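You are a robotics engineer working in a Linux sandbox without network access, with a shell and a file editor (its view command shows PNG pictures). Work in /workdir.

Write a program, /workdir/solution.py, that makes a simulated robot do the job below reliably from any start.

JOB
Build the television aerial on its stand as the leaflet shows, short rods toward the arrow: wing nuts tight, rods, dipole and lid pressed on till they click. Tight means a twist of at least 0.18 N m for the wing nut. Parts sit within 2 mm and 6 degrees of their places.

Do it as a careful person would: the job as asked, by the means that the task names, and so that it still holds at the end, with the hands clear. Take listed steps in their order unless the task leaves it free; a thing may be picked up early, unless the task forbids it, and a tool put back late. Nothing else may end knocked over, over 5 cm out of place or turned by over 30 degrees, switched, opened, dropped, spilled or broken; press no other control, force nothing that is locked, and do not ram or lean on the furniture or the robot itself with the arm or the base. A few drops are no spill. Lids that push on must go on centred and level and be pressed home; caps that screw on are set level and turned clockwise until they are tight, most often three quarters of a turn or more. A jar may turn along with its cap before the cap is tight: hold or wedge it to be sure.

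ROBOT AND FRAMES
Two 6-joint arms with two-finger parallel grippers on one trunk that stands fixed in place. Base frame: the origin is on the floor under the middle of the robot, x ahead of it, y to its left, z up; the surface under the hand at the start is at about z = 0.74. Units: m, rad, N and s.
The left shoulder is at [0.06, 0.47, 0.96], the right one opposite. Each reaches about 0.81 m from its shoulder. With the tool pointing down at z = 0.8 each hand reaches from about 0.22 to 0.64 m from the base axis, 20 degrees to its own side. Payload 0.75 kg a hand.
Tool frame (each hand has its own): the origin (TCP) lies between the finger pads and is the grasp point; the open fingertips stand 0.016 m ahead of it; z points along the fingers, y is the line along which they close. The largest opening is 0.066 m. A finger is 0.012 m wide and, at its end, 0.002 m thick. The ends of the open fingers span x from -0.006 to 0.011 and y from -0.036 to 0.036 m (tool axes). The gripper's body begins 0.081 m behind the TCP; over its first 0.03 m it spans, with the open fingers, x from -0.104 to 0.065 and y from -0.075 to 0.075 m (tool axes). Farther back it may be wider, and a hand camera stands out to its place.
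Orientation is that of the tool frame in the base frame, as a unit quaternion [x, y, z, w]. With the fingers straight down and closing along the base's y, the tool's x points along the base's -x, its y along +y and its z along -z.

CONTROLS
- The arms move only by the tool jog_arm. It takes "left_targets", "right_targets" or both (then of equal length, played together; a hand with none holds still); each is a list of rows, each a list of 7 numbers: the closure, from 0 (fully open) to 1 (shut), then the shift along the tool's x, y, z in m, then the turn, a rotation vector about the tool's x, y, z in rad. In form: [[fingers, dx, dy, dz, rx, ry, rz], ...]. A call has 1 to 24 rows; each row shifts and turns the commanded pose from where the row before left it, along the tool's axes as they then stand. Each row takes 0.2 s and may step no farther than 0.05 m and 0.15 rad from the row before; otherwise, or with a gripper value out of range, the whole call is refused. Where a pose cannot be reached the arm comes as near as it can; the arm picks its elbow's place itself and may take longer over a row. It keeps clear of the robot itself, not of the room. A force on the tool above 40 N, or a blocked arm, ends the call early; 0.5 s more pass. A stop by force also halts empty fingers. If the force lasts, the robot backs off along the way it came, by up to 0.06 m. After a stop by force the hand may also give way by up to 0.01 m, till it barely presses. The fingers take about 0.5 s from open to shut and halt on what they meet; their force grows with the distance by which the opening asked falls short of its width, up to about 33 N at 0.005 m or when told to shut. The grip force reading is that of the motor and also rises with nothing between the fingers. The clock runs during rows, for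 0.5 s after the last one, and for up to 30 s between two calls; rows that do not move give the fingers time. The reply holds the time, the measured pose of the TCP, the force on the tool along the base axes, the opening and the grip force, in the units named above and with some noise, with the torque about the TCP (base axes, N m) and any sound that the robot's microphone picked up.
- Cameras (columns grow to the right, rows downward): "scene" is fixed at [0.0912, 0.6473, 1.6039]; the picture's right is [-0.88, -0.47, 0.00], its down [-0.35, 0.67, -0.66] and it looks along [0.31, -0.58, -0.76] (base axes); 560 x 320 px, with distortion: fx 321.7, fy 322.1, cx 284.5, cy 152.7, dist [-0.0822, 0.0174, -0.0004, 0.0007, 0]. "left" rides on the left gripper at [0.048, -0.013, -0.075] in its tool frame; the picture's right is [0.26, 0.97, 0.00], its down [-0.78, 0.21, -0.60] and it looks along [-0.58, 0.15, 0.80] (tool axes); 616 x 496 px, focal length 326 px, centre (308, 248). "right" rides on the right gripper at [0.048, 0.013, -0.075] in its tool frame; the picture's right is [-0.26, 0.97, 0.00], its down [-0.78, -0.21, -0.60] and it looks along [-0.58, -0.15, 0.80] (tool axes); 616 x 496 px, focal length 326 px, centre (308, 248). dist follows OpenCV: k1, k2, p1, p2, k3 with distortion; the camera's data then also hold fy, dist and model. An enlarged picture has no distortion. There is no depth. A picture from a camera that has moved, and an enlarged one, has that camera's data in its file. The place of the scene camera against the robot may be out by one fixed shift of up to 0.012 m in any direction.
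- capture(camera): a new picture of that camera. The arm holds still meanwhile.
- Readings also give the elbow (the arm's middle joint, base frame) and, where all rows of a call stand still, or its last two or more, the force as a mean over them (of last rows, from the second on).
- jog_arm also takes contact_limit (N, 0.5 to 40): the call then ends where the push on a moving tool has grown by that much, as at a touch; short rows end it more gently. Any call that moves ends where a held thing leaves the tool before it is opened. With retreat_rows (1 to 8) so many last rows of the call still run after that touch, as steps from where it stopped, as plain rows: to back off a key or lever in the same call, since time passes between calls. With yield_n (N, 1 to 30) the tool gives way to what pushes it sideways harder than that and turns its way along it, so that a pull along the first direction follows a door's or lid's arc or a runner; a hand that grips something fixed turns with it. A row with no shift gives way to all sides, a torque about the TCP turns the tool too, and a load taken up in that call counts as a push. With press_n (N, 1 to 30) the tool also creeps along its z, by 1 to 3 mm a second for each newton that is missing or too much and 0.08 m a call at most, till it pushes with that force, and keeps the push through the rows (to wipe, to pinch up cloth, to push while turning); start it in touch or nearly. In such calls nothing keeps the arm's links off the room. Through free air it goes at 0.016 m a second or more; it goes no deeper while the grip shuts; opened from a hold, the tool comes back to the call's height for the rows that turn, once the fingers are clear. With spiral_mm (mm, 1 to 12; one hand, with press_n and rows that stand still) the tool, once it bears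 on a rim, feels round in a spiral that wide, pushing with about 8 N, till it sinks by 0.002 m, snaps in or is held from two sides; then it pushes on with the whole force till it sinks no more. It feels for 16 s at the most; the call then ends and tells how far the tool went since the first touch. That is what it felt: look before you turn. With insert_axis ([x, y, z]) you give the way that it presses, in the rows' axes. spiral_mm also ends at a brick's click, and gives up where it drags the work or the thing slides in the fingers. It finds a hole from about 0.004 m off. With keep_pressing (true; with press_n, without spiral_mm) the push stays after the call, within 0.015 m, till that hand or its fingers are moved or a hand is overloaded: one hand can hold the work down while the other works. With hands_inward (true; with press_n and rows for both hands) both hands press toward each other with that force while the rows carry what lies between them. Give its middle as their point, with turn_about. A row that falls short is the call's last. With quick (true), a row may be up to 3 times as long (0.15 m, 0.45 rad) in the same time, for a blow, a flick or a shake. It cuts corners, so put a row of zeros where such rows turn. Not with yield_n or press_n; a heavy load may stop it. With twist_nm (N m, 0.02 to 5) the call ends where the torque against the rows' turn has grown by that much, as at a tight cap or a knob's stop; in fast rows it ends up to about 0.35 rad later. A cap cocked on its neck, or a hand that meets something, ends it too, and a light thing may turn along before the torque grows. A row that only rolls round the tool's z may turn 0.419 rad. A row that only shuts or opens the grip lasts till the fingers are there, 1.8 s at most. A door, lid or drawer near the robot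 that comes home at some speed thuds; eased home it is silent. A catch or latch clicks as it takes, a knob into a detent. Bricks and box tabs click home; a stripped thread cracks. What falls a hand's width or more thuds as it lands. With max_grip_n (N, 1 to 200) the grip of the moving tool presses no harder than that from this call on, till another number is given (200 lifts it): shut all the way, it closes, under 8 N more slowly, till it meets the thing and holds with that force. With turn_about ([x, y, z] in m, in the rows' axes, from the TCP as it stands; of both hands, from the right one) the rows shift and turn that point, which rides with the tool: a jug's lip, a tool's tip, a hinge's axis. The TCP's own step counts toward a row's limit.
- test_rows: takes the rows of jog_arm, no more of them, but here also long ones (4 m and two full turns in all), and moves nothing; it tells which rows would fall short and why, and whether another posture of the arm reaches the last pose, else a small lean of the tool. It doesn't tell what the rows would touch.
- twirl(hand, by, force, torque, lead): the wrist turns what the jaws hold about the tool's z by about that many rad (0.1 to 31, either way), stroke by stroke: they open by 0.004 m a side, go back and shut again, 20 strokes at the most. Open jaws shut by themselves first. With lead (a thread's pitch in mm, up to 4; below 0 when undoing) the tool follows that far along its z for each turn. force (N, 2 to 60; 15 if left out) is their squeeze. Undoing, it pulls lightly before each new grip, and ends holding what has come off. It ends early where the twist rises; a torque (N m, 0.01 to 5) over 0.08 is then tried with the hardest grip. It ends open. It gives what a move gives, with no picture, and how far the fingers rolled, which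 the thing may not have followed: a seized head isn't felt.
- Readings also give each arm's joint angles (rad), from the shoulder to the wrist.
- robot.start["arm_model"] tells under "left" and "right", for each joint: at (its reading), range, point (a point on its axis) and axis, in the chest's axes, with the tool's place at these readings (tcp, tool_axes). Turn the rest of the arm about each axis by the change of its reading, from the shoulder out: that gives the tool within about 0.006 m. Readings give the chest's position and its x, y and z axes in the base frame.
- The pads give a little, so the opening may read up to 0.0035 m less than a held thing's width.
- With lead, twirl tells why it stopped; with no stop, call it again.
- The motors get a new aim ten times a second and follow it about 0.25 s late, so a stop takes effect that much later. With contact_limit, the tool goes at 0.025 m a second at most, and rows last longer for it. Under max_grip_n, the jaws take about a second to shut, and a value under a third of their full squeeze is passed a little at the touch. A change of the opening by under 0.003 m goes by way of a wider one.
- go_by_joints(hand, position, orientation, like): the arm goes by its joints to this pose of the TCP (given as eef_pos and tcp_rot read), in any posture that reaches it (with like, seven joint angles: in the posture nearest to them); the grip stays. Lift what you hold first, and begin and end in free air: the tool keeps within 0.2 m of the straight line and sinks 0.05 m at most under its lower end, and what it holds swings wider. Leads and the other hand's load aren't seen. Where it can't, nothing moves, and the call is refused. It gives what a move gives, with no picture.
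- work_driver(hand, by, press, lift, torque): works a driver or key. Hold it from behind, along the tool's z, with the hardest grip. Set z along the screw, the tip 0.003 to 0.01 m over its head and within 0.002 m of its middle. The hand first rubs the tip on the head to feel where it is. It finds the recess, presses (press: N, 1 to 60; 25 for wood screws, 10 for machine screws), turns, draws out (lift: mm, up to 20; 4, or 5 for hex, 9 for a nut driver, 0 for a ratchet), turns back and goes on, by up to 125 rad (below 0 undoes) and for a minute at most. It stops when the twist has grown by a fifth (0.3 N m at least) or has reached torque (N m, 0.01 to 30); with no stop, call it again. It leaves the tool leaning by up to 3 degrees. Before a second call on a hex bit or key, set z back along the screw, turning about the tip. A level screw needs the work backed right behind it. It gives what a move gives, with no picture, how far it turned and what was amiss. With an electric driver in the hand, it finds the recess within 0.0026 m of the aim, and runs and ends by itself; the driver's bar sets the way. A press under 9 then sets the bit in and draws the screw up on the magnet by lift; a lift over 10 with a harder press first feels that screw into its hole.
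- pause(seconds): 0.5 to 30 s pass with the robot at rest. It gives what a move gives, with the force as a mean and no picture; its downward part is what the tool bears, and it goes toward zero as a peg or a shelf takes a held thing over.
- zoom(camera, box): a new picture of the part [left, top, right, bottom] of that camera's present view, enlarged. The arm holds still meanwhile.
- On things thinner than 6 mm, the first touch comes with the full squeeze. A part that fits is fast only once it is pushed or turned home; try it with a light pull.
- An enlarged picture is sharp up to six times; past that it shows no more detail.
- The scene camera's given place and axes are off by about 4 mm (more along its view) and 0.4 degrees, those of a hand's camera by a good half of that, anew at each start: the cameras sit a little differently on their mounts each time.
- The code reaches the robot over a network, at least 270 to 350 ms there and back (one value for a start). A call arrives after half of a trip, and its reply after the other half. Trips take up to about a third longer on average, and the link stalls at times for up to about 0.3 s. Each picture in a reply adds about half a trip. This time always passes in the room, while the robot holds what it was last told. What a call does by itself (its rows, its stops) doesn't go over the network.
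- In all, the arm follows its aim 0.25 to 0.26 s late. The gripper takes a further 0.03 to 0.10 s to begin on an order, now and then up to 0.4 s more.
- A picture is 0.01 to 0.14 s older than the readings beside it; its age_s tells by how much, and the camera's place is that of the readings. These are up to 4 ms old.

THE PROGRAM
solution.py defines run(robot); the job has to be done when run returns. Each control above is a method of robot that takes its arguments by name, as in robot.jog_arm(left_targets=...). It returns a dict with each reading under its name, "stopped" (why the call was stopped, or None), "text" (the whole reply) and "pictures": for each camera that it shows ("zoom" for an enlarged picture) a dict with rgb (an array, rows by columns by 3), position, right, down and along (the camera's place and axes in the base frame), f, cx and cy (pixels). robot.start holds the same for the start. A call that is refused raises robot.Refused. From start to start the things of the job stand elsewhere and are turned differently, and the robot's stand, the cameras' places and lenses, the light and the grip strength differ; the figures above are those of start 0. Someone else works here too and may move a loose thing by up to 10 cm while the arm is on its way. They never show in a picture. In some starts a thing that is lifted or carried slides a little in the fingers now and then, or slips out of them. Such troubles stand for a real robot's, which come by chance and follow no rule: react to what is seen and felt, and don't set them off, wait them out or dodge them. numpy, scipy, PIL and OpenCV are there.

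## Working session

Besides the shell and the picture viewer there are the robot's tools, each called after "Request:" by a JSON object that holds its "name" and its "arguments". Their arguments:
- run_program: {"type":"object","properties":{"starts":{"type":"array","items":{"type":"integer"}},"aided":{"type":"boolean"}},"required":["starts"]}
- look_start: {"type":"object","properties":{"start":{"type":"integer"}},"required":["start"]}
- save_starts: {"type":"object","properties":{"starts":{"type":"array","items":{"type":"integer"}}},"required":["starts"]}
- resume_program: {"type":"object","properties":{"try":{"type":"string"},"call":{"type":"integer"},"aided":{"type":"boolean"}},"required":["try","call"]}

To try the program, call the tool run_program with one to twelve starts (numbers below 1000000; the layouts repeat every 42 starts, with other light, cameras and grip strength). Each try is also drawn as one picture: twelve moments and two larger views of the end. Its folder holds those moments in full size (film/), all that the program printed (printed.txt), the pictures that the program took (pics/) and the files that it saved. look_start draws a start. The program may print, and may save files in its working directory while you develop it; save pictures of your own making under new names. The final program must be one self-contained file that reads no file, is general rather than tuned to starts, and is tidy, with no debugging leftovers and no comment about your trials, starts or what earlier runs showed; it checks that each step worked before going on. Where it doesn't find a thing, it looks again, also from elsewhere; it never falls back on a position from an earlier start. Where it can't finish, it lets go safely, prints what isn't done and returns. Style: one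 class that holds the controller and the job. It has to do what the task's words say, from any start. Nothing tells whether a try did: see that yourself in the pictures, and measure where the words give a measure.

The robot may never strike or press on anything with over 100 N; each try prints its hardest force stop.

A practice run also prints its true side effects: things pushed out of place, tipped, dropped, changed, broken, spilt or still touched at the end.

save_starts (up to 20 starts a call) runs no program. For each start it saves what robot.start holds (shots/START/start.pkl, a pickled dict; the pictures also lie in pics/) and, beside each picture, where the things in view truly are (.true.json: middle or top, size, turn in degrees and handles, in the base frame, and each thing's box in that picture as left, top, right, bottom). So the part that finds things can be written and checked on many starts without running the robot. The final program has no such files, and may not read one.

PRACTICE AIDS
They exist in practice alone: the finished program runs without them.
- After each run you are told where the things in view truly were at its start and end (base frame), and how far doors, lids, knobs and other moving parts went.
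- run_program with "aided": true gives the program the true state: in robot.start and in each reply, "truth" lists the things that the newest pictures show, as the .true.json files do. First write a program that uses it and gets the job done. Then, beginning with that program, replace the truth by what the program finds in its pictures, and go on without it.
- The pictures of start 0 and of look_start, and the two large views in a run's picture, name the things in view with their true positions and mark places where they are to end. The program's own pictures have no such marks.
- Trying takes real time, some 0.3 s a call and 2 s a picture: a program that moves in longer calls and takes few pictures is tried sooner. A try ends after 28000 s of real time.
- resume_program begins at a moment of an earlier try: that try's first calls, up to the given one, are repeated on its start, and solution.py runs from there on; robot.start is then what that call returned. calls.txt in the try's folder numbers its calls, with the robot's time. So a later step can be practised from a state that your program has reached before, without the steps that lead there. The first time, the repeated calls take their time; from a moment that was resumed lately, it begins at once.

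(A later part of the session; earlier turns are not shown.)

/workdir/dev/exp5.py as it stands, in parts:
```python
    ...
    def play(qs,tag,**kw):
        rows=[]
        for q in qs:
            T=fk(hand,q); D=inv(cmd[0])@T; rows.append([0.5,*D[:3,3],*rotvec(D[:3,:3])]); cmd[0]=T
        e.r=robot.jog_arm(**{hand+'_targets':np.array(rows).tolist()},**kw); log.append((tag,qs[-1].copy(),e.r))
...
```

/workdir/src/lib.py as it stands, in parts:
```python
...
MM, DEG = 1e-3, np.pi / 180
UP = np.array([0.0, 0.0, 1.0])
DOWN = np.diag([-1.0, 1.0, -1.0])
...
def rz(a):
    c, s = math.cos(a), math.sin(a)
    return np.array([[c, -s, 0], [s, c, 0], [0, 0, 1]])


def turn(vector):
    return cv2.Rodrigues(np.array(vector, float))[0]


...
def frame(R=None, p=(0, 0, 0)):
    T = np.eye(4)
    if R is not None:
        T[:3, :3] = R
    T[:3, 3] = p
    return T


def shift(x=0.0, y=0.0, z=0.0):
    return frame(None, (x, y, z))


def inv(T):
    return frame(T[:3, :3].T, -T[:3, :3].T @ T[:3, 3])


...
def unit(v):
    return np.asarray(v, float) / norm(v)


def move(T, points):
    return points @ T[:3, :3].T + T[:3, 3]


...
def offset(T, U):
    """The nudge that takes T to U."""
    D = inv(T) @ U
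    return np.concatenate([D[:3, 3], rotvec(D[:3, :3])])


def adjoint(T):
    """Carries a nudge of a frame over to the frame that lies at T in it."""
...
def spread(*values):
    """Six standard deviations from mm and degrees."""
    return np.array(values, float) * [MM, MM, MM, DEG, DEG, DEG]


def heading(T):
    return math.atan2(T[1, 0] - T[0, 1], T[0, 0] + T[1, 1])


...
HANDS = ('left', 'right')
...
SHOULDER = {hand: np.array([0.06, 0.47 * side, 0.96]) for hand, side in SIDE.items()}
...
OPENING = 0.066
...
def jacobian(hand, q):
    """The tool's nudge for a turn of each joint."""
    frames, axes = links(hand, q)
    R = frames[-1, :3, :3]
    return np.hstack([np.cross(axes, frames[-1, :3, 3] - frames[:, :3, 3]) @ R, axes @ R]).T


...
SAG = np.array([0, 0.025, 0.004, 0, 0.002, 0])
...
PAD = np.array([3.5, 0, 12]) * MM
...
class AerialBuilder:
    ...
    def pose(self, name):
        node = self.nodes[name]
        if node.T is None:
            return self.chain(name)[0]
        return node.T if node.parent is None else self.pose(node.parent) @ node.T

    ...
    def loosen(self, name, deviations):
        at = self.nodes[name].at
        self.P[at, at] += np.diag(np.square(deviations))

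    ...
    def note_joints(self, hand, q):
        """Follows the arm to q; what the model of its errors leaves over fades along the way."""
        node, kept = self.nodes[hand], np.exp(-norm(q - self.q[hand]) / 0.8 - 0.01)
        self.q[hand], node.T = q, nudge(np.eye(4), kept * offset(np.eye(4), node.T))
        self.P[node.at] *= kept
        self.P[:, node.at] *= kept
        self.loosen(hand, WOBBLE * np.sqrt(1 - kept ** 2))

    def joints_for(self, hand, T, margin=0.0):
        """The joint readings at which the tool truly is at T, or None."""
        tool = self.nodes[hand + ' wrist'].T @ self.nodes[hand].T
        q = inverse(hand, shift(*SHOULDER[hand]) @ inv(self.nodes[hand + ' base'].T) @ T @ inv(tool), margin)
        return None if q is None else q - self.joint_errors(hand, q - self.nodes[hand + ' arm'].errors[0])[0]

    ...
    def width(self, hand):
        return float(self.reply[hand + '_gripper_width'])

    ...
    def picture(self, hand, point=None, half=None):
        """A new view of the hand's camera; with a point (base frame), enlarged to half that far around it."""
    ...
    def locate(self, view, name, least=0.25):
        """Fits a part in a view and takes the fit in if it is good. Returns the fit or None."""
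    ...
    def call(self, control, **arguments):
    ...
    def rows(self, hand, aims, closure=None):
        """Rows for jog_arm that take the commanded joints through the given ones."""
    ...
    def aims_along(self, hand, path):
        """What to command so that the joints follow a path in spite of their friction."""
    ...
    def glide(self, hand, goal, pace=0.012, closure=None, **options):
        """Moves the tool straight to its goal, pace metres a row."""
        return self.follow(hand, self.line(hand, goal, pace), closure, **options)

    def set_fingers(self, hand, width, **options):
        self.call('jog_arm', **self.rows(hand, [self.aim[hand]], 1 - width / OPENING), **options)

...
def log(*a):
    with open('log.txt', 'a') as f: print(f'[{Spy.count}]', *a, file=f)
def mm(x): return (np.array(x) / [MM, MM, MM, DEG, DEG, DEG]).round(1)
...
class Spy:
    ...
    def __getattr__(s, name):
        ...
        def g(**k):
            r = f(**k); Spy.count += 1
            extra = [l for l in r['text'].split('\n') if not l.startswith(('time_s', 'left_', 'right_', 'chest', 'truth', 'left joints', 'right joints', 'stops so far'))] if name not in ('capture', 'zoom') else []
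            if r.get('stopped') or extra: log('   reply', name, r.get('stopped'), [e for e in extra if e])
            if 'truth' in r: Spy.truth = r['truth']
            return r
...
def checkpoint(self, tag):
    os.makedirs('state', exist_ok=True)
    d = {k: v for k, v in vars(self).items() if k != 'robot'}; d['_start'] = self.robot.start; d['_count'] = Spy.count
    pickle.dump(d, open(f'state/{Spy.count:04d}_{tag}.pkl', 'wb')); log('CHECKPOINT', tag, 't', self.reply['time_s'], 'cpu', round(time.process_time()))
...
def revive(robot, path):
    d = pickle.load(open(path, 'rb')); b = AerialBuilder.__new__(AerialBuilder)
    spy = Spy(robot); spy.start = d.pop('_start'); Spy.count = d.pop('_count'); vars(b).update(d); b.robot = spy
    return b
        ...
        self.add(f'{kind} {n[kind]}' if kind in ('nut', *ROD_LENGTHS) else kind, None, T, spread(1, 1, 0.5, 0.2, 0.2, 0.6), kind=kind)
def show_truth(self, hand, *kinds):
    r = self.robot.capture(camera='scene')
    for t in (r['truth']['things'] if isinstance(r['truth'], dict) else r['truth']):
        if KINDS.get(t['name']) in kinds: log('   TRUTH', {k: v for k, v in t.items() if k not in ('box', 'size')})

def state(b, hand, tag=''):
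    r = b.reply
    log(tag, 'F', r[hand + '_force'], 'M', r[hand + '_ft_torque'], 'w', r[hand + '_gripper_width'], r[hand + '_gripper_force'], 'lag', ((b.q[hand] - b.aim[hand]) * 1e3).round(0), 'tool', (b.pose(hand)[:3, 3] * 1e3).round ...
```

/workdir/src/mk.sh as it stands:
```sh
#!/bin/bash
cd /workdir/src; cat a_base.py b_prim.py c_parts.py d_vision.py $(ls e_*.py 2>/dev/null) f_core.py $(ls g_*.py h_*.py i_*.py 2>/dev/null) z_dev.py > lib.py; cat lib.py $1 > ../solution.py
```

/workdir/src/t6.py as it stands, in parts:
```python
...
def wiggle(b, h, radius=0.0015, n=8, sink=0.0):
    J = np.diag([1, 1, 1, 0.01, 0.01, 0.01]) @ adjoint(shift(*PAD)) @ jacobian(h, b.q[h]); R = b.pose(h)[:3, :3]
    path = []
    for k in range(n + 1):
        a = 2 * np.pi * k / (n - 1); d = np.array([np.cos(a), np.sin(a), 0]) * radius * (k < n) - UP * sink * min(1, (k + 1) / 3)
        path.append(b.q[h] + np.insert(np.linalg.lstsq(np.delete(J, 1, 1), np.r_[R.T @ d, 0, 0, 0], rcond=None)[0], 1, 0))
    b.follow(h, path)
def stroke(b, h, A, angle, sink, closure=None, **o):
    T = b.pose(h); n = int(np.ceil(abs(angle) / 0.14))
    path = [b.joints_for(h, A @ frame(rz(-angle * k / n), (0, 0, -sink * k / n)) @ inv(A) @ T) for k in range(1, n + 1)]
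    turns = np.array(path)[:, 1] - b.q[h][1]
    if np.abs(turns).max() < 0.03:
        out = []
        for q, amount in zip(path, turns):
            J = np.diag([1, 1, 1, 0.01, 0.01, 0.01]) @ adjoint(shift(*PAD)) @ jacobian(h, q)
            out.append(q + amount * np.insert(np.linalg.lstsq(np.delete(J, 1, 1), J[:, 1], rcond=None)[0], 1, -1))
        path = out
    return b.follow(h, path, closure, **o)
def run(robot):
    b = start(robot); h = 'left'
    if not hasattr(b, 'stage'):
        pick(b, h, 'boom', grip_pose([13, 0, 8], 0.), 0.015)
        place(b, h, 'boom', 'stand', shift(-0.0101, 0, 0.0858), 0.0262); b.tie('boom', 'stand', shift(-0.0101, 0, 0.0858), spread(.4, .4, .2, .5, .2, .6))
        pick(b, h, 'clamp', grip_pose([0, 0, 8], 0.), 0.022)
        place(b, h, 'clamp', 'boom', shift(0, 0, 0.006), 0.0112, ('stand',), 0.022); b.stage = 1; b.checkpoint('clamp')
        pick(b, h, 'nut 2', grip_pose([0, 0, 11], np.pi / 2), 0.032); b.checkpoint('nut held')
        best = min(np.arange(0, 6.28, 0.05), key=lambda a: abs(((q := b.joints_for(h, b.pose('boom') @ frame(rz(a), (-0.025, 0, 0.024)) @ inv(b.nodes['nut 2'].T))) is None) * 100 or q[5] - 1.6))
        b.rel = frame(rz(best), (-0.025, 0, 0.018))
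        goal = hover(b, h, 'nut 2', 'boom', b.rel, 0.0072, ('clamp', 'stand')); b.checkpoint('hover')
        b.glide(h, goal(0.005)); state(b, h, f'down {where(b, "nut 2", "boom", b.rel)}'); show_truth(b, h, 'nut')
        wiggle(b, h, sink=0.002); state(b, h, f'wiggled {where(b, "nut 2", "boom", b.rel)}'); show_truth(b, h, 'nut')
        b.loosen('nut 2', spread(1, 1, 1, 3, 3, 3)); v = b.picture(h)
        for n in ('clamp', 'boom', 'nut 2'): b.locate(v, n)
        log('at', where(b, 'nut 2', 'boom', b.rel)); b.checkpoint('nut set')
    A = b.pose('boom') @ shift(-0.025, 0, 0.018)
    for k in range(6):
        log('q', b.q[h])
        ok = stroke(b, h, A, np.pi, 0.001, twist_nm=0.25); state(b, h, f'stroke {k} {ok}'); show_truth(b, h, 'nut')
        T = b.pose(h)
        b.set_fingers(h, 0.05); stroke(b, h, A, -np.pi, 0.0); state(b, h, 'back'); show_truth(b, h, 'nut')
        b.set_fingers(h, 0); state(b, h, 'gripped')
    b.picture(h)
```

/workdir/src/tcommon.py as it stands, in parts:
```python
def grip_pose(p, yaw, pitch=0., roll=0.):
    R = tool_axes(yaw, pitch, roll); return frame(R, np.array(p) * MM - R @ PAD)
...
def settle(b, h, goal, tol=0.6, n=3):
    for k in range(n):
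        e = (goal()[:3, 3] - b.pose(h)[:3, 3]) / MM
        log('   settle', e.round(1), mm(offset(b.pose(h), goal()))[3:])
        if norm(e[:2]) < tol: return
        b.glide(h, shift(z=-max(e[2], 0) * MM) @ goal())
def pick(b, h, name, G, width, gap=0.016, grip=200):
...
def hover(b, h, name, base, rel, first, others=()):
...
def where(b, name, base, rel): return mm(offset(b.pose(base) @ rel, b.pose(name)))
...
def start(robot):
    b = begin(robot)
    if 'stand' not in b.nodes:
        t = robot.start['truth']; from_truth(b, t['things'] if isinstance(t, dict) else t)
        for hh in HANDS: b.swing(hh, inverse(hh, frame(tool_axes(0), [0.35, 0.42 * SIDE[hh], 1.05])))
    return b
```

```bash
cd /workdir; cat runs/016_start2/calls.txt | sed -n 99,108p | cut -c1-250; cat > tmp/an.py <<'E'
exec(open('/workdir/src/lib.py').read()); exec(open('/workdir/src/t6.py').read())
class R: pass
r=R(); r.start=None; r.Refused=Exception
b=revive(r,'/workdir/runs/016_start2/state/0093_nut set.pkl'); h='left'
def follow(hand,path,closure=None,**o):
    b.note_joints(hand,path[-1]); print(np.array(path)[::6].round(3), (b.pose(h)[:3,3]*1e3).round(1), b.pose(h)[:3,2])
b.follow=follow
A = b.pose('boom') @ shift(-0.025, 0, 0.018); print(A)
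for k in range(2):
    stroke(b,h,A,np.pi,0.001); stroke(b,h,A,-np.pi,0)
E
python tmp/an.py
```

```text
99 130.1 s jog_arm
100 135.6 s jog_arm
101 135.9 s capture
102 137.5 s jog_arm
103 143.0 s jog_arm
104 143.3 s capture
105 144.8 s jog_arm
106 150.4 s jog_arm
107 151.5 s jog_arm
108 151.8 s capture
[[-0.01  1.   -0.01  0.46]
 [-1.   -0.01  0.    0.15]
 [ 0.    0.01  1.    0.85]
 [ 0.    0.    0.    1.  ]]
[[ 0.69  0.63  1.24 -0.03  1.23  1.45]
 [ 0.7   0.63  1.25 -0.03  1.23  0.64]
 [ 0.7   0.63  1.25 -0.04  1.24 -0.17]
 [ 0.7   0.63  1.25 -0.05  1.25 -0.99]] [457.9 149.9 878.4] [-0.    0.02 -1.  ]
[[ 0.7   0.63  1.25 -0.04  1.25 -1.4 ]
 [ 0.69  0.63  1.25 -0.02  1.24 -0.59]
 [ 0.69  0.63  1.25 -0.01  1.23  0.21]
 [ 0.69  0.63  1.25 -0.01  1.23  1.03]] [463.  151.1 879. ] [ 0.   -0.01 -1.  ]
[[ 0.69  0.63  1.24 -0.03  1.23  1.45]
 [ 0.7   0.63  1.25 -0.03  1.23  0.64]
 [ 0.7   0.63  1.25 -0.04  1.24 -0.17]
 [ 0.7   0.63  1.25 -0.05  1.25 -0.99]] [457.9 149.9 878.4] [-0.    0.02 -1.  ]
[[ 0.7   0.63  1.25 -0.04  1.25 -1.4 ]
 [ 0.69  0.63  1.25 -0.02  1.24 -0.6 ]
 [ 0.69  0.63  1.25 -0.01  1.23  0.21]
 [ 0.69  0.63  1.25 -0.01  1.23  1.03]] [463.1 151.2 879. ] [ 0.   -0.01 -1.  ]
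```

```bash
cd /workdir; cat >> tmp/an.py <<'E'
print('---')
b.note_joints(h,np.array([0.69,0.62,1.26,-0.03,1.19,1.58])); print(b.pose(h)[:3,3])
for k in range(2):
    stroke(b,h,A,np.pi,0.001); stroke(b,h,A,-np.pi,0)
E
python tmp/an.py | sed -n '/---/,$p'
```

```text
---
[0.47 0.15 0.88]
[[ 0.69  0.62  1.26 -0.03  1.19  1.44]
 [ 0.69  0.62  1.26 -0.01  1.2   0.62]
 [ 0.7   0.62  1.26 -0.01  1.22 -0.19]
 [ 0.7   0.62  1.26 -0.03  1.24 -1.  ]] [454.3 151.5 878.5] [-0.01  0.02 -1.  ]
[[ 0.7   0.62  1.26 -0.04  1.25 -1.41]
 [ 0.7   0.62  1.26 -0.01  1.23 -0.6 ]
 [ 0.69  0.62  1.26 -0.    1.2   0.21]
 [ 0.69  0.62  1.26 -0.01  1.19  1.03]] [466.5 149.7 878.8] [ 0.03 -0.02 -1.  ]
[[ 0.69  0.62  1.26 -0.03  1.19  1.44]
 [ 0.69  0.62  1.26 -0.01  1.19  0.62]
 [ 0.7   0.62  1.26 -0.01  1.21 -0.19]
 [ 0.7   0.62  1.27 -0.03  1.24 -1.  ]] [454.3 151.6 877.7] [-0.01  0.02 -1.  ]
[[ 0.7   0.62  1.27 -0.04  1.24 -1.41]
 [ 0.7   0.62  1.27 -0.01  1.23 -0.6 ]
 [ 0.69  0.62  1.27 -0.    1.2   0.21]
 [ 0.69  0.62  1.27 -0.01  1.18  1.03]] [466.5 149.7 877.9] [ 0.03 -0.02 -1.  ]
```

```bash
cd /workdir/src; echo "/workdir/runs/016_start2/state/0093_nut set.pkl" > resume.txt; python - <<'E'
s=open('t6.py').read()
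s=s.replace("    return b.follow(h, path, closure, **o)","""    q0, a0 = b.q[h].copy(), b.aim[h].copy(); aims = b.aims_along(h, path)
    ok = b.follow(h, path, closure, **o)
    log('turns', np.abs(turns).max().round(3), len(aims), 'dq wanted', ((path[-1] - q0) * 1e3).round(0), 'daim', ((aims[-1] - a0) * 1e3).round(0), ((b.aim[h] - a0) * 1e3).round(0), 'dq', ((b.q[h] - q0) * 1e3).round(0))
    return ok""").replace("range(6):\n        log('q'","range(3):\n        log('q'").replace("; show_truth(b, h, 'nut')\n        T =","\n        T =").replace("state(b, h, 'back'); show_truth(b, h, 'nut')","state(b, h, 'back')")
open('t6.py','w').write(s)
E
./mk.sh t6.py
```

```text
(no output)
```

Request:
{"name": "resume_program", "arguments": {"try": "016_start2", "call": 93, "aided": true}}

```text
start 2: the program ran to its end; ended at 155 s after 13 calls; force stops 0; side effects: uhf nut1 is still touched; picture: runs/017_start2/film.png
truly, at the start (base frame, m): aerial stand middle [0.46, 0.115, 0.803], turned -90.0 degrees; aerial boom middle [0.285, 0.113, 0.761], turned -90.0 degrees; boom clamp middle [0.337, 0.207, 0.753], turned -95.0 degrees; reflector bracket middle [0.355, 0.33, 0.793], turned -90.0 degrees; balun board middle [0.585, 0.104, 0.757], turned -14.0 degrees; wing nut middle [0.542, 0.171, 0.756], turned -105.0 degrees; wing nut middle [0.588, 0.338, 0.756], turned 28.0 degrees; wing nut middle [0.416, 0.372, 0.756], turned 33.0 degrees; folded dipole middle [0.355, -0.03, 0.761], turned 0.0 degrees; dipole lid middle [0.578, -0.057, 0.759], turned -175.0 degrees; reflector rod middle [0.406, 0.58, 0.751], turned -90.0 degrees; reflector rod middle [0.466, 0.525, 0.758], turned 96.0 degrees; reflector rod middle [0.445, 0.441, 0.758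], turned -90.0 degrees; long director rod middle [0.34, -0.211, 0.758], turned -90.0 degrees; long director rod middle [0.614, -0.214, 0.751], turned -3.0 degrees; medium director rod middle [0.36, -0.251, 0.758], turned -94.0 degrees
truly, at the end (base frame, m): aerial stand middle [0.464, 0.115, 0.805], turned -90.0 degrees; aerial boom middle [0.467, 0.112, 0.848], turned -90.0 degrees; boom clamp middle [0.467, 0.125, 0.846], turned -90.0 degrees; reflector bracket middle [0.355, 0.33, 0.793], turned -90.0 degrees; balun board middle [0.585, 0.104, 0.757], turned -14.0 degrees; wing nut middle [0.542, 0.171, 0.756], turned -105.0 degrees; wing nut middle [0.467, 0.15, 0.866], turned -180.0 degrees; wing nut middle [0.416, 0.372, 0.756], turned 33.0 degrees; folded dipole middle [0.355, -0.03, 0.761], turned 0.0 degrees; dipole lid middle [0.578, -0.057, 0.759], turned -175.0 degrees; reflector rod middle [0.406, 0.58, 0.751], turned -90.0 degrees; reflector rod middle [0.466, 0.525, 0.758], turned 96.0 degrees; reflector rod middle [0.445, 0.441, 0.758], turned -90.0 degrees; long director rod middle [0.34, -0.211, 0.758], turned -90.0 degrees; medium director rod middle [0.36, -0.251, 0.758], turned -94.0 degrees; medium director rod middle [0.516, -0.405, 0.751], turned 130.0 degrees
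```

```bash
cd /workdir/runs/017*; cat printed.txt | tail -5; cat log.txt | cut -c1-230
```

```text
[93] q [ 0.69  0.63  1.24 -0.03  1.23  1.59]
[94] turns 0.023 23 dq wanted [   10.     0.     2.   -22.    21. -3125.] daim [    5.     0.     3.   -21.    21. -3130.] [    5.    -0.     4.   -21.    21. -3130.] dq [   10.    -6.    12.   -14.     7. -3124.]
[94] stroke 0 True F [5.6, -6.7, 0.5] M [0.16, 0.15, 0.01] w 0.0305 32.9 lag [ 4.  8. -0.  3. -8.  5.] tool [457.1 148.  878.8]
[96] turns 0.011 23 dq wanted [  -5.    0.   -1.    6.  -30. 3134.] daim [  -2.    0.   -7.    4.  -34. 3139.] [  -2.   -0.   -7.    4.  -34. 3139.] dq [  -4.    1.    2.    2.  -37. 3135.]
[96] back F [0.5, 0.7, 1.6] M [0.01, 0.04, 0.0] w 0.0507 0.0 lag [-2. 10. 11.  2. -7. -5.] tool [464.2 151.  876.8]
[97] gripped F [-5.5, 5.0, 3.4] M [-0.06, -0.21, -0.01] w 0.0306 33.1 lag [-1. 11. 10.  0.  4. -1.] tool [462.4 152.3 876.4]
[97] q [ 0.69  0.63  1.26 -0.04  1.21  1.6 ]
[98] turns 0.01 23 dq wanted [    2.     0.     3.     4.     9. -3141.] daim [   -2.    -0.     9.     6.    13. -3145.] [   -2.     0.     9.     7.    13. -3146.] dq [    1.     2.     4.     2.     8. -3132.]
[98] stroke 1 True F [0.7, 0.5, 2.7] M [-0.03, -0.11, 0.01] w 0.0306 33.0 lag [ 1. 12.  5. -4. -1. 13.] tool [458.9 149.7 874.3]
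[100] turns 0.009 23 dq wanted [  -0.    0.   -1.   -0.  -12. 3141.] daim [   4.    0.   -6.   -3.  -18. 3145.] [   4.   -0.   -6.   -3.  -18. 3146.] dq [  -1.    1.   -5.    1.  -15. 3135.]
[100] back F [0.4, -1.4, 1.6] M [0.11, 0.12, -0.01] w 0.0505 0.0 lag [-3. 14.  7.  0. -1. -7.] tool [463.3 150.5 874.5]
[101] gripped F [-6.9, 6.3, 0.0] M [-0.28, -0.48, -0.06] w 0.0294 33.0 lag [-2. 14.  9. -0.  6. -5.] tool [462.  151.6 874.4]
[101] q [ 0.69  0.63  1.26 -0.04  1.21  1.59]
[102] turns 0.012 23 dq wanted [    0.     0.     3.    -1.     9. -3140.] daim [   -4.     0.     8.     1.    14. -3145.] [   -4.     0.     8.     1.    14. -3145.] dq [   -2.     5.     1.    -4.     8. -3135.]
[102] stroke 2 True F [5.4, -2.6, 4.1] M [0.16, 0.04, 0.04] w 0.0292 33.1 lag [ 0. 18.  2. -5. -1.  6.] tool [460.3 150.5 871.6]
[104] turns 0.016 23 dq wanted [   4.    0.   -1.    7.   -9. 3142.] daim [   8.    0.   -8.    4.  -14. 3147.] [   8.    0.   -8.    4.  -14. 3147.] dq [   5.   -1.   -0.   10.   -9. 3133.]
[104] back F [-1.4, 1.2, 0.1] M [0.02, 0.11, 0.0] w 0.0502 0.0 lag [-4. 17. 10.  1.  4. -8.] tool [460.  149.8 872.1]
[105] gripped F [-2.6, 0.3, 3.6] M [0.08, -0.1, 0.05] w 0.0154 32.8 lag [ 4. 18.  9. -0.  9.  2.] tool [457.2 147.5 872. ]
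```

```bash
cd /workdir/src; ls ../runs/016_start2; python - <<'E'
s=open('z_dev.py').read()
s=s.replace("            if 'truth' in r: Spy.truth","""            with open('trace.txt', 'a') as t: print(Spy.count, name, {a: (len(v) if 'targets' in a else v) for a, v in k.items() if a not in ('like', 'position', 'orientation')}, r.get('time_s'), *[r.get(h + x) for h in HANDS if h in str(k) for x in ('_eef_pos', '_joint angles', '_force', '_ft_torque', '_gripper_width')], file=t)
            if 'truth' in r: Spy.truth""")
s=s.replace("def show_truth(self, hand, *kinds):","def show_truth(self, hand, *kinds, above=0.):").replace("in kinds: log(","in kinds and t['centre'][2] > above: log(")
open('z_dev.py','w').write(s)
s=open('t6.py').read()
head=s[:s.index("def stroke")]
open('t7.py','w').write(head+'''
def frozen(b, h, path, limit=0.03):
    turns = np.array(path)[:, 1] - b.q[h][1]
    if np.abs(turns).max() > limit: return path
    out = []
    for q, amount in zip(path, turns):
        J = np.diag([1, 1, 1, 0.01, 0.01, 0.01]) @ adjoint(shift(*PAD)) @ jacobian(h, q)
        out.append(q + amount * np.insert(np.linalg.lstsq(np.delete(J, 1, 1), J[:, 1], rcond=None)[0], 1, -1))
    return out
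def stroke(b, h, A, G, a0, a1, z0, z1, closure=None, **o):
    n = int(np.ceil(abs(a1 - a0) / 0.145)); at = lambda s: A @ frame(rz(a0 + s * (a1 - a0)), (0, 0, z0 + s * (z1 - z0))) @ G
    path = [b.joints_for(h, at(k / n)) for k in range(1, n + 1)]
    path = frozen(b, h, path); path[0] = b.q[h] + np.clip(path[0] - b.q[h], -0.1, 0.1)
    ok = b.follow(h, path, closure, **o); log('   off', mm(offset(at(1), b.pose(h))))
    return ok
def run(robot):
    b = start(robot); h = 'left'; nut = 'nut 2'
    T = lambda: show_truth(b, h, 'nut', above=0.8)
    if not hasattr(b, 'rel'):
        G = grip_pose([0, 0, 5], np.pi)
        pick(b, h, nut, grip_pose([0, 0, 5], 0. if b.joints_for(h, b.pose(nut) @ grip_pose([0, 0, 5], 0.)) is not None else np.pi), 0.0145); b.checkpoint('nut held')
        best = min(np.arange(0, 6.28, 0.05), key=lambda a: abs(((q := b.joints_for(h, b.pose('boom') @ frame(rz(a), (-0.025, 0, 0.024)) @ inv(b.nodes[nut].T))) is None) * 100 or q[5] - 1.6))
        b.rel = frame(rz(best), (-0.025, 0, 0.018))
        goal = hover(b, h, nut, 'boom', b.rel, 0.0072, ('clamp', 'stand')); b.checkpoint('hover')
        b.glide(h, goal(0.005)); state(b, h, f'down {where(b, nut, "boom", b.rel)}'); T()
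        wiggle(b, h, sink=0.002); state(b, h, f'wiggled {where(b, nut, "boom", b.rel)}'); T()
        b.loosen(nut, spread(1, 1, 1, 3, 3, 3)); v = b.picture(h)
        for n in ('clamp', 'boom', nut): b.locate(v, n)
        log('at', where(b, nut, 'boom', b.rel)); b.checkpoint('nut set')
    A = b.pose('boom') @ b.rel; G = inv(b.nodes[nut].T); z = 0.005
    for k in range(14):
        ok = stroke(b, h, A, G, 0, -np.pi, z, max(z - 0.0005, 0), twist_nm=0.25); state(b, h, f'stroke {k} {ok}'); T()
        if not ok: break
        z = max(z - 0.0005, 0)
        if k == 0: G = grip_pose([0, 0, 6], round(heading(G @ inv(frame(DOWN))) / np.pi) * np.pi)
        b.set_fingers(h, 0.042); stroke(b, h, A, G, -np.pi, 0, z, z); b.set_fingers(h, 0); state(b, h, 'gripped')
        if b.width(h) < 0.005: break
    b.picture(h); b.checkpoint('end')
''')
E
python - <<'E'
import pickle
exec(open('/workdir/src/lib.py').read())
E
echo "/workdir/runs/016_start2/state/0066_clamp.pkl" > resume.txt; ./mk.sh t7.py
```

```text
calls.txt
film
film.png
fit
log.txt
pics
printed.txt
solution.py
state
```

Request:
{"name": "resume_program", "arguments": {"try": "016_start2", "call": 66, "aided": true}}

```text
start 2: the program ran to its end; ended at 281 s after 89 calls; force stops 0; side effects: uhf nut1 is still touched; picture: runs/018_start2/film.png
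truly, at the start (base frame, m): aerial stand middle [0.46, 0.115, 0.803], turned -90.0 degrees; aerial boom middle [0.285, 0.113, 0.761], turned -90.0 degrees; boom clamp middle [0.337, 0.207, 0.753], turned -95.0 degrees; reflector bracket middle [0.355, 0.33, 0.793], turned -90.0 degrees; balun board middle [0.585, 0.104, 0.757], turned -14.0 degrees; wing nut middle [0.542, 0.171, 0.756], turned -105.0 degrees; wing nut middle [0.588, 0.338, 0.756], turned 28.0 degrees; wing nut middle [0.416, 0.372, 0.756], turned 33.0 degrees; folded dipole middle [0.355, -0.03, 0.761], turned 0.0 degrees; dipole lid middle [0.578, -0.057, 0.759], turned -175.0 degrees; reflector rod middle [0.406, 0.58, 0.751], turned -90.0 degrees; reflector rod middle [0.466, 0.525, 0.758], turned 96.0 degrees; reflector rod middle [0.445, 0.441, 0.758], turned -90.0 degrees; long director rod middle [0.34, -0.211, 0.758], turned -90.0 degrees; long director rod middle [0.614, -0.214, 0.751], turned -3.0 degrees; medium director rod middle [0.36, -0.251, 0.758], turned -94.0 degrees
truly, at the end (base frame, m): aerial stand middle [0.462, 0.115, 0.803], turned -90.0 degrees; aerial boom middle [0.462, 0.112, 0.846], turned -90.0 degrees; boom clamp middle [0.462, 0.126, 0.844], turned -90.0 degrees; reflector bracket middle [0.355, 0.33, 0.793], turned -90.0 degrees; balun board middle [0.585, 0.104, 0.757], turned -14.0 degrees; wing nut middle [0.542, 0.171, 0.756], turned -105.0 degrees; wing nut middle [0.461, 0.15, 0.859], turned 31.0 degrees; wing nut middle [0.416, 0.372, 0.756], turned 33.0 degrees; folded dipole middle [0.355, -0.03, 0.761], turned 0.0 degrees; dipole lid middle [0.578, -0.057, 0.759], turned -175.0 degrees; reflector rod middle [0.406, 0.58, 0.751], turned -90.0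 degrees; reflector rod middle [0.466, 0.525, 0.758], turned 96.0 degrees; reflector rod middle [0.445, 0.441, 0.758], turned -90.0 degrees; long director rod middle [0.34, -0.211, 0.758], turned -90.0 degrees; medium director rod middle [0.36, -0.251, 0.758], turned -94.0 degrees; medium director rod middle [0.516, -0.405, 0.751], turned 130.0 degrees
```

```bash
cd /workdir/runs/018*; cat printed.txt | tail -5; grep -v "fit \(boom\|stand\|clamp\)" log.txt | sed "s/'name': 'wing nut', //" | cut -c1-200
```

```text
[70]   fit nut 2 ok score 0.50 odd 4.0 share 1.00 away [-1.4  0.7  1.5 -1.2 -0.2 -0.2]
[72]   fit nut 2 ok score 0.49 odd 1.8 share 1.00 away [-0.6 -0.   0.9 -0.2 -0.1 -0. ]
[74] grasp error [-0.1  0.   0.5 -0.2  0.3  0.1]
[75] gripped F [-7.8, 1.8, 2.8] M [-0.05, -0.03, 0.02] w 0.0139 32.8 lag [-1. 10.  6.  0.  3. -0.] tool [591.7 339.2 763. ]
[76] lifted F [0.3, 0.2, -3.7] M [-0.03, -0.15, -0.04] w 0.0139 32.5 lag [-2. 52. 14.  0. -2. -2.] tool [588.2 340.2 798.2]
[77]   fit nut 2 ok score 0.40 odd 1.4 share 0.98 away [ 0.7 -1.6  0.3 -0.4 -0.5 -0.4]
[77] in hand [-0.7 -0.1  1.4 -0.4  0.4 -0.1] [0.3 0.2 0.5 0.4 0.5 0.3]
[77] CHECKPOINT nut held t 93.7 cpu 1
[81]   fit nut 2 ok score 0.39 odd 0.2 share 0.97 away [-0.1 -0.1  0.1  0.1 -0.1  0.4]
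[83]   fit nut 2 ok score 0.35 odd 0.5 share 0.97 away [-0.1 -0.   0.1 -0.1  0.1 -0.1]
[85]   fit nut 2 ok score 0.36 odd 0.5 share 0.97 away [-0.1 -0.   0.1 -0.1  0.1 -0.1]
[85]    settle [ 0.4  1.5 -1.3] [-0.7 -0.8 -0.1]
[86]    settle [ 1.3 -1.2  0.9] [-0.6  0.  -0. ]
[87]    settle [ 0.3 -0.1  1.1] [-0.9  0.  -0. ]
[87] doubt [0.3 0.3 0.4 0.5 0.4 0.2]
[87] CHECKPOINT hover t 106.0 cpu 2
[88] down [-0.3  0.3  7.8 -0.3  0.  -0. ] F [-7.4, 5.3, 1.3] M [-0.05, -0.08, -0.02] w 0.0139 33.4 lag [ 1.  3.  9.  0.  1. -2.] tool [462.6 155.1 874.2]
[89]    TRUTH {'centre': [0.461, 0.15, 0.868], 'yaw': 56.0, 'tilt': 1, 'foot_top_z': [0.858, 0.877]}
[90] wiggled [-0.4  1.1  5.4 -0.1 -0.  -0. ] F [-0.5, 1.1, 12.5] M [-0.03, 0.2, 0.02] w 0.0139 33.1 lag [-2.  5. -4.  0.  8. -4.] tool [462.  155.3 871.7]
[91]    TRUTH {'centre': [0.46, 0.15, 0.865], 'yaw': 52.0, 'tilt': 0, 'foot_top_z': [0.856, 0.875]}
[92]   fit nut 2 ok score 0.41 odd 2.3 share 0.96 away [-0.6 -0.   0.3  0.5  0.6 -4. ]
[92] at [-0.5 -0.8  5.7  0.4  0.4 -4. ]
[92] CHECKPOINT nut set t 110.2 cpu 3
[93]    off [-1.4 -0.5 -0.4 -0.5 -0.3 -0.2]
[93] stroke 0 True F [2.8, -3.1, 12.8] M [0.08, 0.12, 0.06] w 0.0139 32.7 lag [ 0.  1. -1.  4.  0.  7.] tool [457.  146.2 871. ]
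[94]    TRUTH {'centre': [0.46, 0.15, 0.865], 'yaw': -125.0, 'tilt': 0, 'foot_top_z': [0.855, 0.874]}
[96]    off [-2.1 -2.4  0.5  0.2 -0.1  0.1]
[97] gripped F [-9.0, 6.2, 0.2] M [-0.08, -0.14, 0.01] w 0.0138 33.4 lag [ 3. 10.  7. -1. 11.  1.] tool [462.8 155.9 872.4]
[98]    off [-3.5  0.4  1.4  0.4 -0.3 -0.3]
[98] stroke 1 True F [-4.0, 0.5, 7.3] M [-0.09, -0.02, 0.1] w 0.0138 33.1 lag [ 3. 12.  0.  7.  5. 14.] tool [456.8 145.4 871.6]
[99]    TRUTH {'centre': [0.461, 0.15, 0.864], 'yaw': 56.0, 'tilt': 0, 'foot_top_z': [0.855, 0.874]}
[101]    off [-2.5 -3.3 -0.5  0.1  0.3 -0.2]
[102] gripped F [-5.5, 3.6, 2.7] M [-0.03, -0.1, -0.07] w 0.0138 33.0 lag [ 1. 12. 13. -1.  1. -3.] tool [464.  155.9 872.4]
[103]    off [-3.3  0.2  0.9  0.6 -0.1 -0.3]
[103] stroke 2 True F [-2.2, -0.8, 4.5] M [-0.16, -0.05, 0.06] w 0.0138 32.8 lag [ 1. 15.  3.  5.  0. 10.] tool [456.8 145.7 871.6]
[104]    TRUTH {'centre': [0.461, 0.15, 0.864], 'yaw': -124.0, 'tilt': 0, 'foot_top_z': [0.854, 0.873]}
[106]    off [-0.6 -3.2 -1.8 -0.1 -0.   0.1]
[107] gripped F [-5.4, 4.5, 0.3] M [-0.03, -0.14, -0.04] w 0.0136 32.8 lag [ 2. 16.  7.  2.  6. -2.] tool [463.3 154.7 874. ]
[108]    off [-1.7  0.4 -1.1  0.5 -0.1 -0.2]
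[108] stroke 3 True F [-3.4, 1.7, -0.2] M [-0.17, -0.22, 0.03] w 0.0136 33.0 lag [-0. 11.  1.  6.  0.  7.] tool [457.8 147.  873.1]
[109]    TRUTH {'centre': [0.461, 0.15, 0.863], 'yaw': 58.0, 'tilt': 0, 'foot_top_z': [0.854, 0.873]}
[111]    off [-1.7  0.9  1.2 -0.8 -0.   0.3]
[112] gripped F [-3.6, 2.8, -0.2] M [-0.08, -0.04, -0.02] w 0.0136 32.7 lag [ 1. 12.  9.  1.  0. -1.] tool [462.6 156.2 870.9]
[113]    off [-3.2  0.4  1.2  0.4  0.1 -0.1]
[113] stroke 4 True F [-0.8, -1.5, 5.9] M [-0.12, -0.07, 0.05] w 0.0136 33.5 lag [ 3. 14.  8.  3. -6. 12.] tool [457.  145.7 870.3]
[114]    TRUTH {'centre': [0.461, 0.15, 0.863], 'yaw': -121.0, 'tilt': 0, 'foot_top_z': [0.853, 0.872]}
[116]    off [-2.4 -3.3 -3.3 -0.1  0.  -0.4]
[117] gripped F [-6.5, 3.6, 0.3] M [-0.02, -0.1, -0.06] w 0.0138 32.8 lag [ 2. 14.  8. -0.  3. -4.] tool [465.2 155.5 874.7]
[118]    off [-2.7  0.4 -1.1  0.2 -0.1 -0.2]
[118] stroke 5 True F [-1.2, -1.2, 5.9] M [-0.09, -0.14, 0.06] w 0.013 33.4 lag [ 2. 10.  2.  4. -4.  8.] tool [457.3 146.1 872.1]
[119]    TRUTH {'centre': [0.461, 0.15, 0.862], 'yaw': 77.0, 'tilt': 0, 'foot_top_z': [0.853, 0.872]}
[121]    off [-1.5  0.9  0.9 -0.5  0.1 -0.2]
[122] gripped F [-4.7, 2.5, -0.8] M [-0.02, -0.01, 0.01] w 0.0131 32.9 lag [ 2. 10. 11. -0. -4. -2.] tool [463.  156.1 870.2]
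[123]    off [-2.9  0.3  0.6  0.3 -0.1  0.4]
[123] stroke 6 True F [-3.1, 0.7, -0.2] M [-0.21, -0.22, 0.0] w 0.0131 32.5 lag [ 2. 13.  6.  4. -5.  0.] tool [457.1 146.  869.9]
[124]    TRUTH {'centre': [0.461, 0.15, 0.862], 'yaw': -102.0, 'tilt': 0, 'foot_top_z': [0.852, 0.871]}
[126]    off [-1.3 -3.6 -2.2  0.2  0.1 -0.4]
[127] gripped F [-6.9, 4.1, -0.2] M [-0.02, -0.1, -0.06] w 0.0128 32.8 lag [ 2. 14.  9.  1.  4. -4.] tool [464.4 154.9 872.1]
[128]    off [-1.6  0.6 -0.6  0.3  0.1 -0.2]
[128] stroke 7 True F [-1.9, 0.7, 5.6] M [-0.1, -0.15, 0.02] w 0.0128 33.3 lag [ 1. 12. -0.  1. -0.  9.] tool [458.1 147.  870.7]
[129]    TRUTH {'centre': [0.461, 0.15, 0.861], 'yaw': 79.0, 'tilt': 0, 'foot_top_z': [0.852, 0.871]}
[131]    off [-1.7  0.9  1.5 -0.6  0.2  0.1]
[132] gripped F [2.1, -1.6, 0.9] M [0.06, 0.13, 0.0] w 0.013 33.0 lag [ 0. 13.  9.  2. -3. -1.] tool [462.9 156.1 868.5]
[133]    off [-2.5  0.3  1.3  0.3  0.3 -0.2]
[133] stroke 8 True F [1.4, -2.5, 5.2] M [-0.14, -0.11, 0.02] w 0.013 33.1 lag [ 2. 16.  6.  0. -6. 15.] tool [457.3 146.3 868.2]
[134]    TRUTH {'centre': [0.461, 0.15, 0.861], 'yaw': -101.0, 'tilt': 0, 'foot_top_z': [0.851, 0.87]}
[136]    off [-2.1 -3.1 -2.5 -0.1  0.  -0.2]
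[137] gripped F [-5.8, 4.2, -0.1] M [-0.07, -0.12, -0.05] w 0.0131 33.1 lag [ 0. 16.  9.  1.  3. -2.] tool [464.5 155.5 871.9]
[138]    off [-1.6  0.4 -1.1  0.1  0.2 -0.3]
[138] stroke 9 True F [-1.1, 1.0, 4.1] M [-0.16, -0.12, 0.01] w 0.0131 33.0 lag [ 0. 11.  3. -0. -5. 13.] tool [457.9 147.  870.1]
[139]    TRUTH {'centre': [0.461, 0.15, 0.86], 'yaw': 79.0, 'tilt': 0, 'foot_top_z': [0.851, 0.87]}
[141]    off [-0.2  0.5  0.4 -0.3  0.3  0.3]
[142] gripped F [-4.9, 2.4, -0.4] M [-0.14, -0.14, 0.01] w 0.0132 32.5 lag [ 2. 11. 10.  0. -4.  0.] tool [462.2 155.2 868.6]
[143]    off [-1.2  0.5  0.8  0.3  0.  -0.4]
[143] stroke 10 True F [-5.6, 4.4, 0.0] M [-0.18, -0.09, 0.05] w 0.0132 32.8 lag [-1. 16.  8.  3. -0. 13.] tool [458.2 147.3 868.2]
[144]    TRUTH {'centre': [0.462, 0.15, 0.86], 'yaw': -101.0, 'tilt': 0, 'foot_top_z': [0.85, 0.869]}
[146]    off [-0.9 -1.6 -0.9 -0.4  0.   0.1]
[147] gripped F [-2.5, 1.9, 2.0] M [-0.05, -0.01, -0.04] w 0.0131 33.0 lag [ 3. 16.  7. -3.  2.  1.] tool [462.8 155.4 869.7]
[148]    off [-1.4  0.2 -0.4  0.3 -0.1  0. ]
[148] stroke 11 True F [-3.8, 2.7, 0.7] M [-0.22, -0.23, 0.04] w 0.0131 33.3 lag [-0. 13.  4.  1. -6.  6.] tool [457.9 147.3 869.4]
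[149]    TRUTH {'centre': [0.461, 0.15, 0.859], 'yaw': 79.0, 'tilt': 0, 'foot_top_z': [0.85, 0.869]}
[151]    off [-1.5  1.5  1.2 -0.8 -0.  -0.2]
[152] gripped F [-1.6, 2.3, 0.1] M [-0.08, -0.1, 0.01] w 0.0131 32.8 lag [ 1. 15.  8.  0. -4.  0.] tool [462.7 155.7 867.7]
[153]    reply jog_arm stopped in row 7 (left hand): the torque grew by the amount asked; the commanded pose is now the measured one ['stopped in row 7 (left hand): the torque grew by the amount asked
[153]    off [   6.3    2.8    1.3   -0.3   -0.1 -128.2]
[153] stroke 12 False F [0.8, -0.5, 1.0] M [0.1, 0.01, 0.02] w 0.0132 33.2 lag [0. 0. 0. 0. 0. 0.] tool [464.4 152.2 867.8]
[154]    TRUTH {'centre': [0.461, 0.15, 0.859], 'yaw': 31.0, 'tilt': 0, 'foot_top_z': [0.85, 0.869]}
[155] CHECKPOINT end t 279.6 cpu 5
```

```bash
cd /workdir/src; head -3 ../runs/018_start2/calls.txt; tail -2 ../runs/018_start2/calls.txt; ls ../runs/018_start2/state; python - <<'E'
s=open('t7.py').read()
head=s[:s.index("def run")]
open('t8.py','w').write(head+'''
def run(robot):
    b = start(robot); h = 'left'; nut = 'nut 2'
    T = lambda: show_truth(b, h, 'nut', above=0.8)
    b.call('jog_arm', **b.rows(h, [b.q[h] - SAG + b.play[h]])); b.set_fingers(h, 0.020); state(b, h, 'opened'); T()
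    A = b.pose('boom') @ shift(-0.025, 0, 0.018)
    out = unit((A[:3, 3] - SHOULDER[h]) * [1, 1, 0]); lean = turn(np.cross(out, UP) * 18 * DEG)
    R = lean @ b.pose(h)[:3, :3]
    hub = move(inv(b.pose(h)), move(b.pose(h + ' arm'), np.array([0, 0, 0.012]))); hub[2] = 0.012
    log('roll axis in tool', hub * 1e3)
    goal = frame(R, A[:3, 3] + UP * 0.013 - R @ hub)
    b.glide(h, goal); settle(b, h, lambda: goal); state(b, h, 'leaned'); T(); b.picture(h)
    def roll(to, n):
        a = b.aim[h].copy(); return [np.r_[a[:5], x] for x in np.linspace(a[5], to, n + 1)[1:]]
    top = b.aim[h][5]; low = top - np.pi - 0.73
    for k in range(10):
        r = b.rows(h, roll(low, 10))[h + '_targets'] + b.rows(h, [b.aim[h]], 1 - 0.040 / OPENING)[h + '_targets'] + b.rows(h, roll(top - 0.2, 10))[h + '_targets'] + b.rows(h, [b.aim[h]], 1 - 0.020 / OPENING)[h + '_targets']
        b.call('jog_arm', left_targets=r, quick=True, twist_nm=0.3); state(b, h, f'cycle {k}'); T()
        if b.reply['stopped']: break
    b.picture(h); b.checkpoint('run down')
''')
E
echo "/workdir/runs/018_start2/state/0092_nut set.pkl" > resume.txt; ./mk.sh t8.py
```

```text
1 2.1 s go_by_joints
2 4.0 s go_by_joints
3 6.0 s go_by_joints
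154 279.9 s capture
155 280.4 s capture
0077_nut held.pkl
0087_hover.pkl
0092_nut set.pkl
0155_end.pkl
```

Request:
{"name": "resume_program", "arguments": {"try": "018_start2", "call": 92, "aided": true}}

```text
start 2: the program ran to its end; ended at 182 s after 30 calls; force stops 0; side effects: none; picture: runs/019_start2/film.png
truly, at the start (base frame, m): aerial stand middle [0.46, 0.115, 0.803], turned -90.0 degrees; aerial boom middle [0.285, 0.113, 0.761], turned -90.0 degrees; boom clamp middle [0.337, 0.207, 0.753], turned -95.0 degrees; reflector bracket middle [0.355, 0.33, 0.793], turned -90.0 degrees; balun board middle [0.585, 0.104, 0.757], turned -14.0 degrees; wing nut middle [0.542, 0.171, 0.756], turned -105.0 degrees; wing nut middle [0.588, 0.338, 0.756], turned 28.0 degrees; wing nut middle [0.416, 0.372, 0.756], turned 33.0 degrees; folded dipole middle [0.355, -0.03, 0.761], turned 0.0 degrees; dipole lid middle [0.578, -0.057, 0.759], turned -175.0 degrees; reflector rod middle [0.406, 0.58, 0.751], turned -90.0 degrees; reflector rod middle [0.466, 0.525, 0.758], turned 96.0 degrees; reflector rod middle [0.445, 0.441, 0.758], turned -90.0 degrees; long director rod middle [0.34, -0.211, 0.758], turned -90.0 degrees; long director rod middle [0.614, -0.214, 0.751], turned -3.0 degrees; medium director rod middle [0.36, -0.251, 0.758], turned -94.0 degrees
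truly, at the end (base frame, m): aerial stand middle [0.46, 0.117, 0.803], turned -90.0 degrees; aerial boom middle [0.459, 0.114, 0.846], turned -90.0 degrees; boom clamp middle [0.459, 0.127, 0.844], turned -90.0 degrees; reflector bracket middle [0.355, 0.33, 0.793], turned -90.0 degrees; balun board middle [0.585, 0.104, 0.757], turned -14.0 degrees; wing nut middle [0.542, 0.171, 0.756], turned -105.0 degrees; wing nut middle [0.46, 0.152, 0.862], turned -123.0 degrees; wing nut middle [0.416, 0.372, 0.756], turned 33.0 degrees; folded dipole middle [0.355, -0.03, 0.761], turned 0.0 degrees; dipole lid middle [0.578, -0.057, 0.759], turned -175.0 degrees; reflector rod middle [0.406, 0.58, 0.751], turned -90.0 degrees; reflector rod middle [0.466, 0.525, 0.758], turned 96.0 degrees; reflector rod middle [0.445, 0.441, 0.758], turned -90.0 degrees; long director rod middle [0.34, -0.211, 0.758], turned -90.0 degrees; medium director rod middle [0.36, -0.251, 0.758], turned -94.0 degrees; medium director rod middle [0.516, -0.405, 0.751], turned 130.0 degrees
```

```bash
cd /workdir/runs/019*; cat printed.txt | tail -5; grep -v "fit \(boom\|stand\|clamp\)" log.txt | sed "s/'name': 'wing nut', //" | cut -c1-200
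```

```text
[94] opened F [-0.8, 0.6, 1.6] M [-0.01, 0.1, -0.02] w 0.0198 0.1 lag [-1.  8.  2. -1.  4. -1.] tool [461.8 155.1 870.5]
[95]    TRUTH {'centre': [0.46, 0.15, 0.865], 'yaw': 60.0, 'tilt': 0, 'foot_top_z': [0.856, 0.875]}
[95] roll axis in tool [ 1.36  0.08 12.  ]
[96]    settle [ 2.  -1.7  1.8] [ 0.3 -0.1  0. ]
[97]    settle [ 1.  -0.9  1.8] [-0.7 -0.   0.1]
[98]    settle [ 0.8 -0.7  1.7] [-0.9 -0.1 -0.4]
[99] leaned F [0.4, -0.2, -1.1] M [0.17, 0.21, -0.06] w 0.0207 3.5 lag [-0. 38.  1. -1. 19. -5.] tool [457.9 155.3 873.9]
[100]    TRUTH {'centre': [0.46, 0.15, 0.865], 'yaw': 60.0, 'tilt': 0, 'foot_top_z': [0.856, 0.875]}
[102] cycle 0 F [-2.3, 2.6, -1.2] M [0.06, -0.01, -0.02] w 0.0207 2.6 lag [-2. 33.  7. -5.  5. -1.] tool [459.6 155.9 875.3]
[103]    TRUTH {'centre': [0.46, 0.15, 0.865], 'yaw': -104.0, 'tilt': 0, 'foot_top_z': [0.855, 0.874]}
[104] cycle 1 F [-2.0, 3.8, -0.9] M [0.02, -0.01, -0.04] w 0.0208 3.1 lag [-3. 31.  5. -3.  7. -8.] tool [459.9 155.6 876.6]
[105]    TRUTH {'centre': [0.461, 0.15, 0.864], 'yaw': 60.0, 'tilt': 0, 'foot_top_z': [0.855, 0.874]}
[106] cycle 2 F [-1.2, 2.6, -1.8] M [-0.08, -0.09, 0.0] w 0.0204 1.0 lag [-5. 27.  8. -2.  6. -2.] tool [460.1 156.3 878. ]
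[107]    TRUTH {'centre': [0.461, 0.149, 0.864], 'yaw': -103.0, 'tilt': 0, 'foot_top_z': [0.854, 0.873]}
[108] cycle 3 F [-2.8, 2.1, 1.4] M [0.12, 0.06, -0.06] w 0.0209 3.4 lag [-1. 26.  7. -2.  8. -4.] tool [459.3 154.9 879.1]
[109]    TRUTH {'centre': [0.461, 0.149, 0.863], 'yaw': 56.0, 'tilt': 0, 'foot_top_z': [0.854, 0.873]}
[110] cycle 4 F [2.2, -1.5, -0.6] M [-0.01, 0.02, 0.01] w 0.0206 0.0 lag [ 1. 24.  4. -2.  5.  2.] tool [460.1 153.1 881.4]
[111]    TRUTH {'centre': [0.461, 0.149, 0.863], 'yaw': -139.0, 'tilt': 0, 'foot_top_z': [0.853, 0.872]}
[112] cycle 5 F [2.1, 1.1, -0.4] M [-0.02, 0.02, -0.01] w 0.0205 0.0 lag [ -1.  23.   4.   5.   5. -11.] tool [460.1 152.8 881.9]
[113]    TRUTH {'centre': [0.461, 0.149, 0.862], 'yaw': 56.0, 'tilt': 0, 'foot_top_z': [0.853, 0.872]}
[114] cycle 6 F [0.7, -0.6, -0.5] M [0.0, -0.02, -0.03] w 0.0206 0.2 lag [ -1.  23.   4.   5.   5. -11.] tool [460.1 152.8 881.9]
[115]    TRUTH {'centre': [0.461, 0.149, 0.862], 'yaw': -128.0, 'tilt': 0, 'foot_top_z': [0.852, 0.871]}
[116] cycle 7 F [1.2, 1.0, -0.1] M [0.06, -0.11, -0.05] w 0.0206 0.0 lag [ -7.  19.   5.   2.   1. -16.] tool [462.6 155.6 883.2]
[117]    TRUTH {'centre': [0.461, 0.15, 0.862], 'yaw': 179.0, 'tilt': 0, 'foot_top_z': [0.852, 0.871]}
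[118] cycle 8 F [1.2, -0.6, 1.3] M [-0.03, 0.06, 0.0] w 0.0205 0.1 lag [-1. 17.  0.  2.  2. -1.] tool [462.1 152.1 886. ]
[119]    TRUTH {'centre': [0.46, 0.152, 0.862], 'yaw': -143.0, 'tilt': 0, 'foot_top_z': [0.852, 0.871]}
[120] cycle 9 F [1.5, -1.2, 0.8] M [0.07, 0.02, -0.03] w 0.0205 0.1 lag [ 1. 17.  5. -3.  3. -6.] tool [460.5 152.9 884.4]
[121]    TRUTH {'centre': [0.46, 0.152, 0.862], 'yaw': -123.0, 'tilt': 0, 'foot_top_z': [0.852, 0.871]}
[122] CHECKPOINT run down t 180.3 cpu 2
```

```bash
cd /workdir/src; python - <<'E'
s=open('t7.py').read()
head=s[:s.index("def run")]
open('t8.py','w').write(head+'''
def run(robot):
    b = start(robot); h = 'left'; nut = 'nut 2'
    T = lambda: show_truth(b, h, 'nut', 'stand', above=0.8)
    for k in range(14):
        a = b.aim[h] - [0, 0, 0, 0, 0, 0.03 if k < 6 else 0.2]
        b.call('jog_arm', **b.rows(h, [(a + b.aim[h]) / 2, a, a, a, a])); state(b, h, f'turn {k} roll {b.q[h][5]:.3f}'); T()
        if b.reply['stopped']: break
''')
E
echo "/workdir/runs/018_start2/state/0155_end.pkl" > resume.txt; ./mk.sh t8.py
```

```text
(no output)
```

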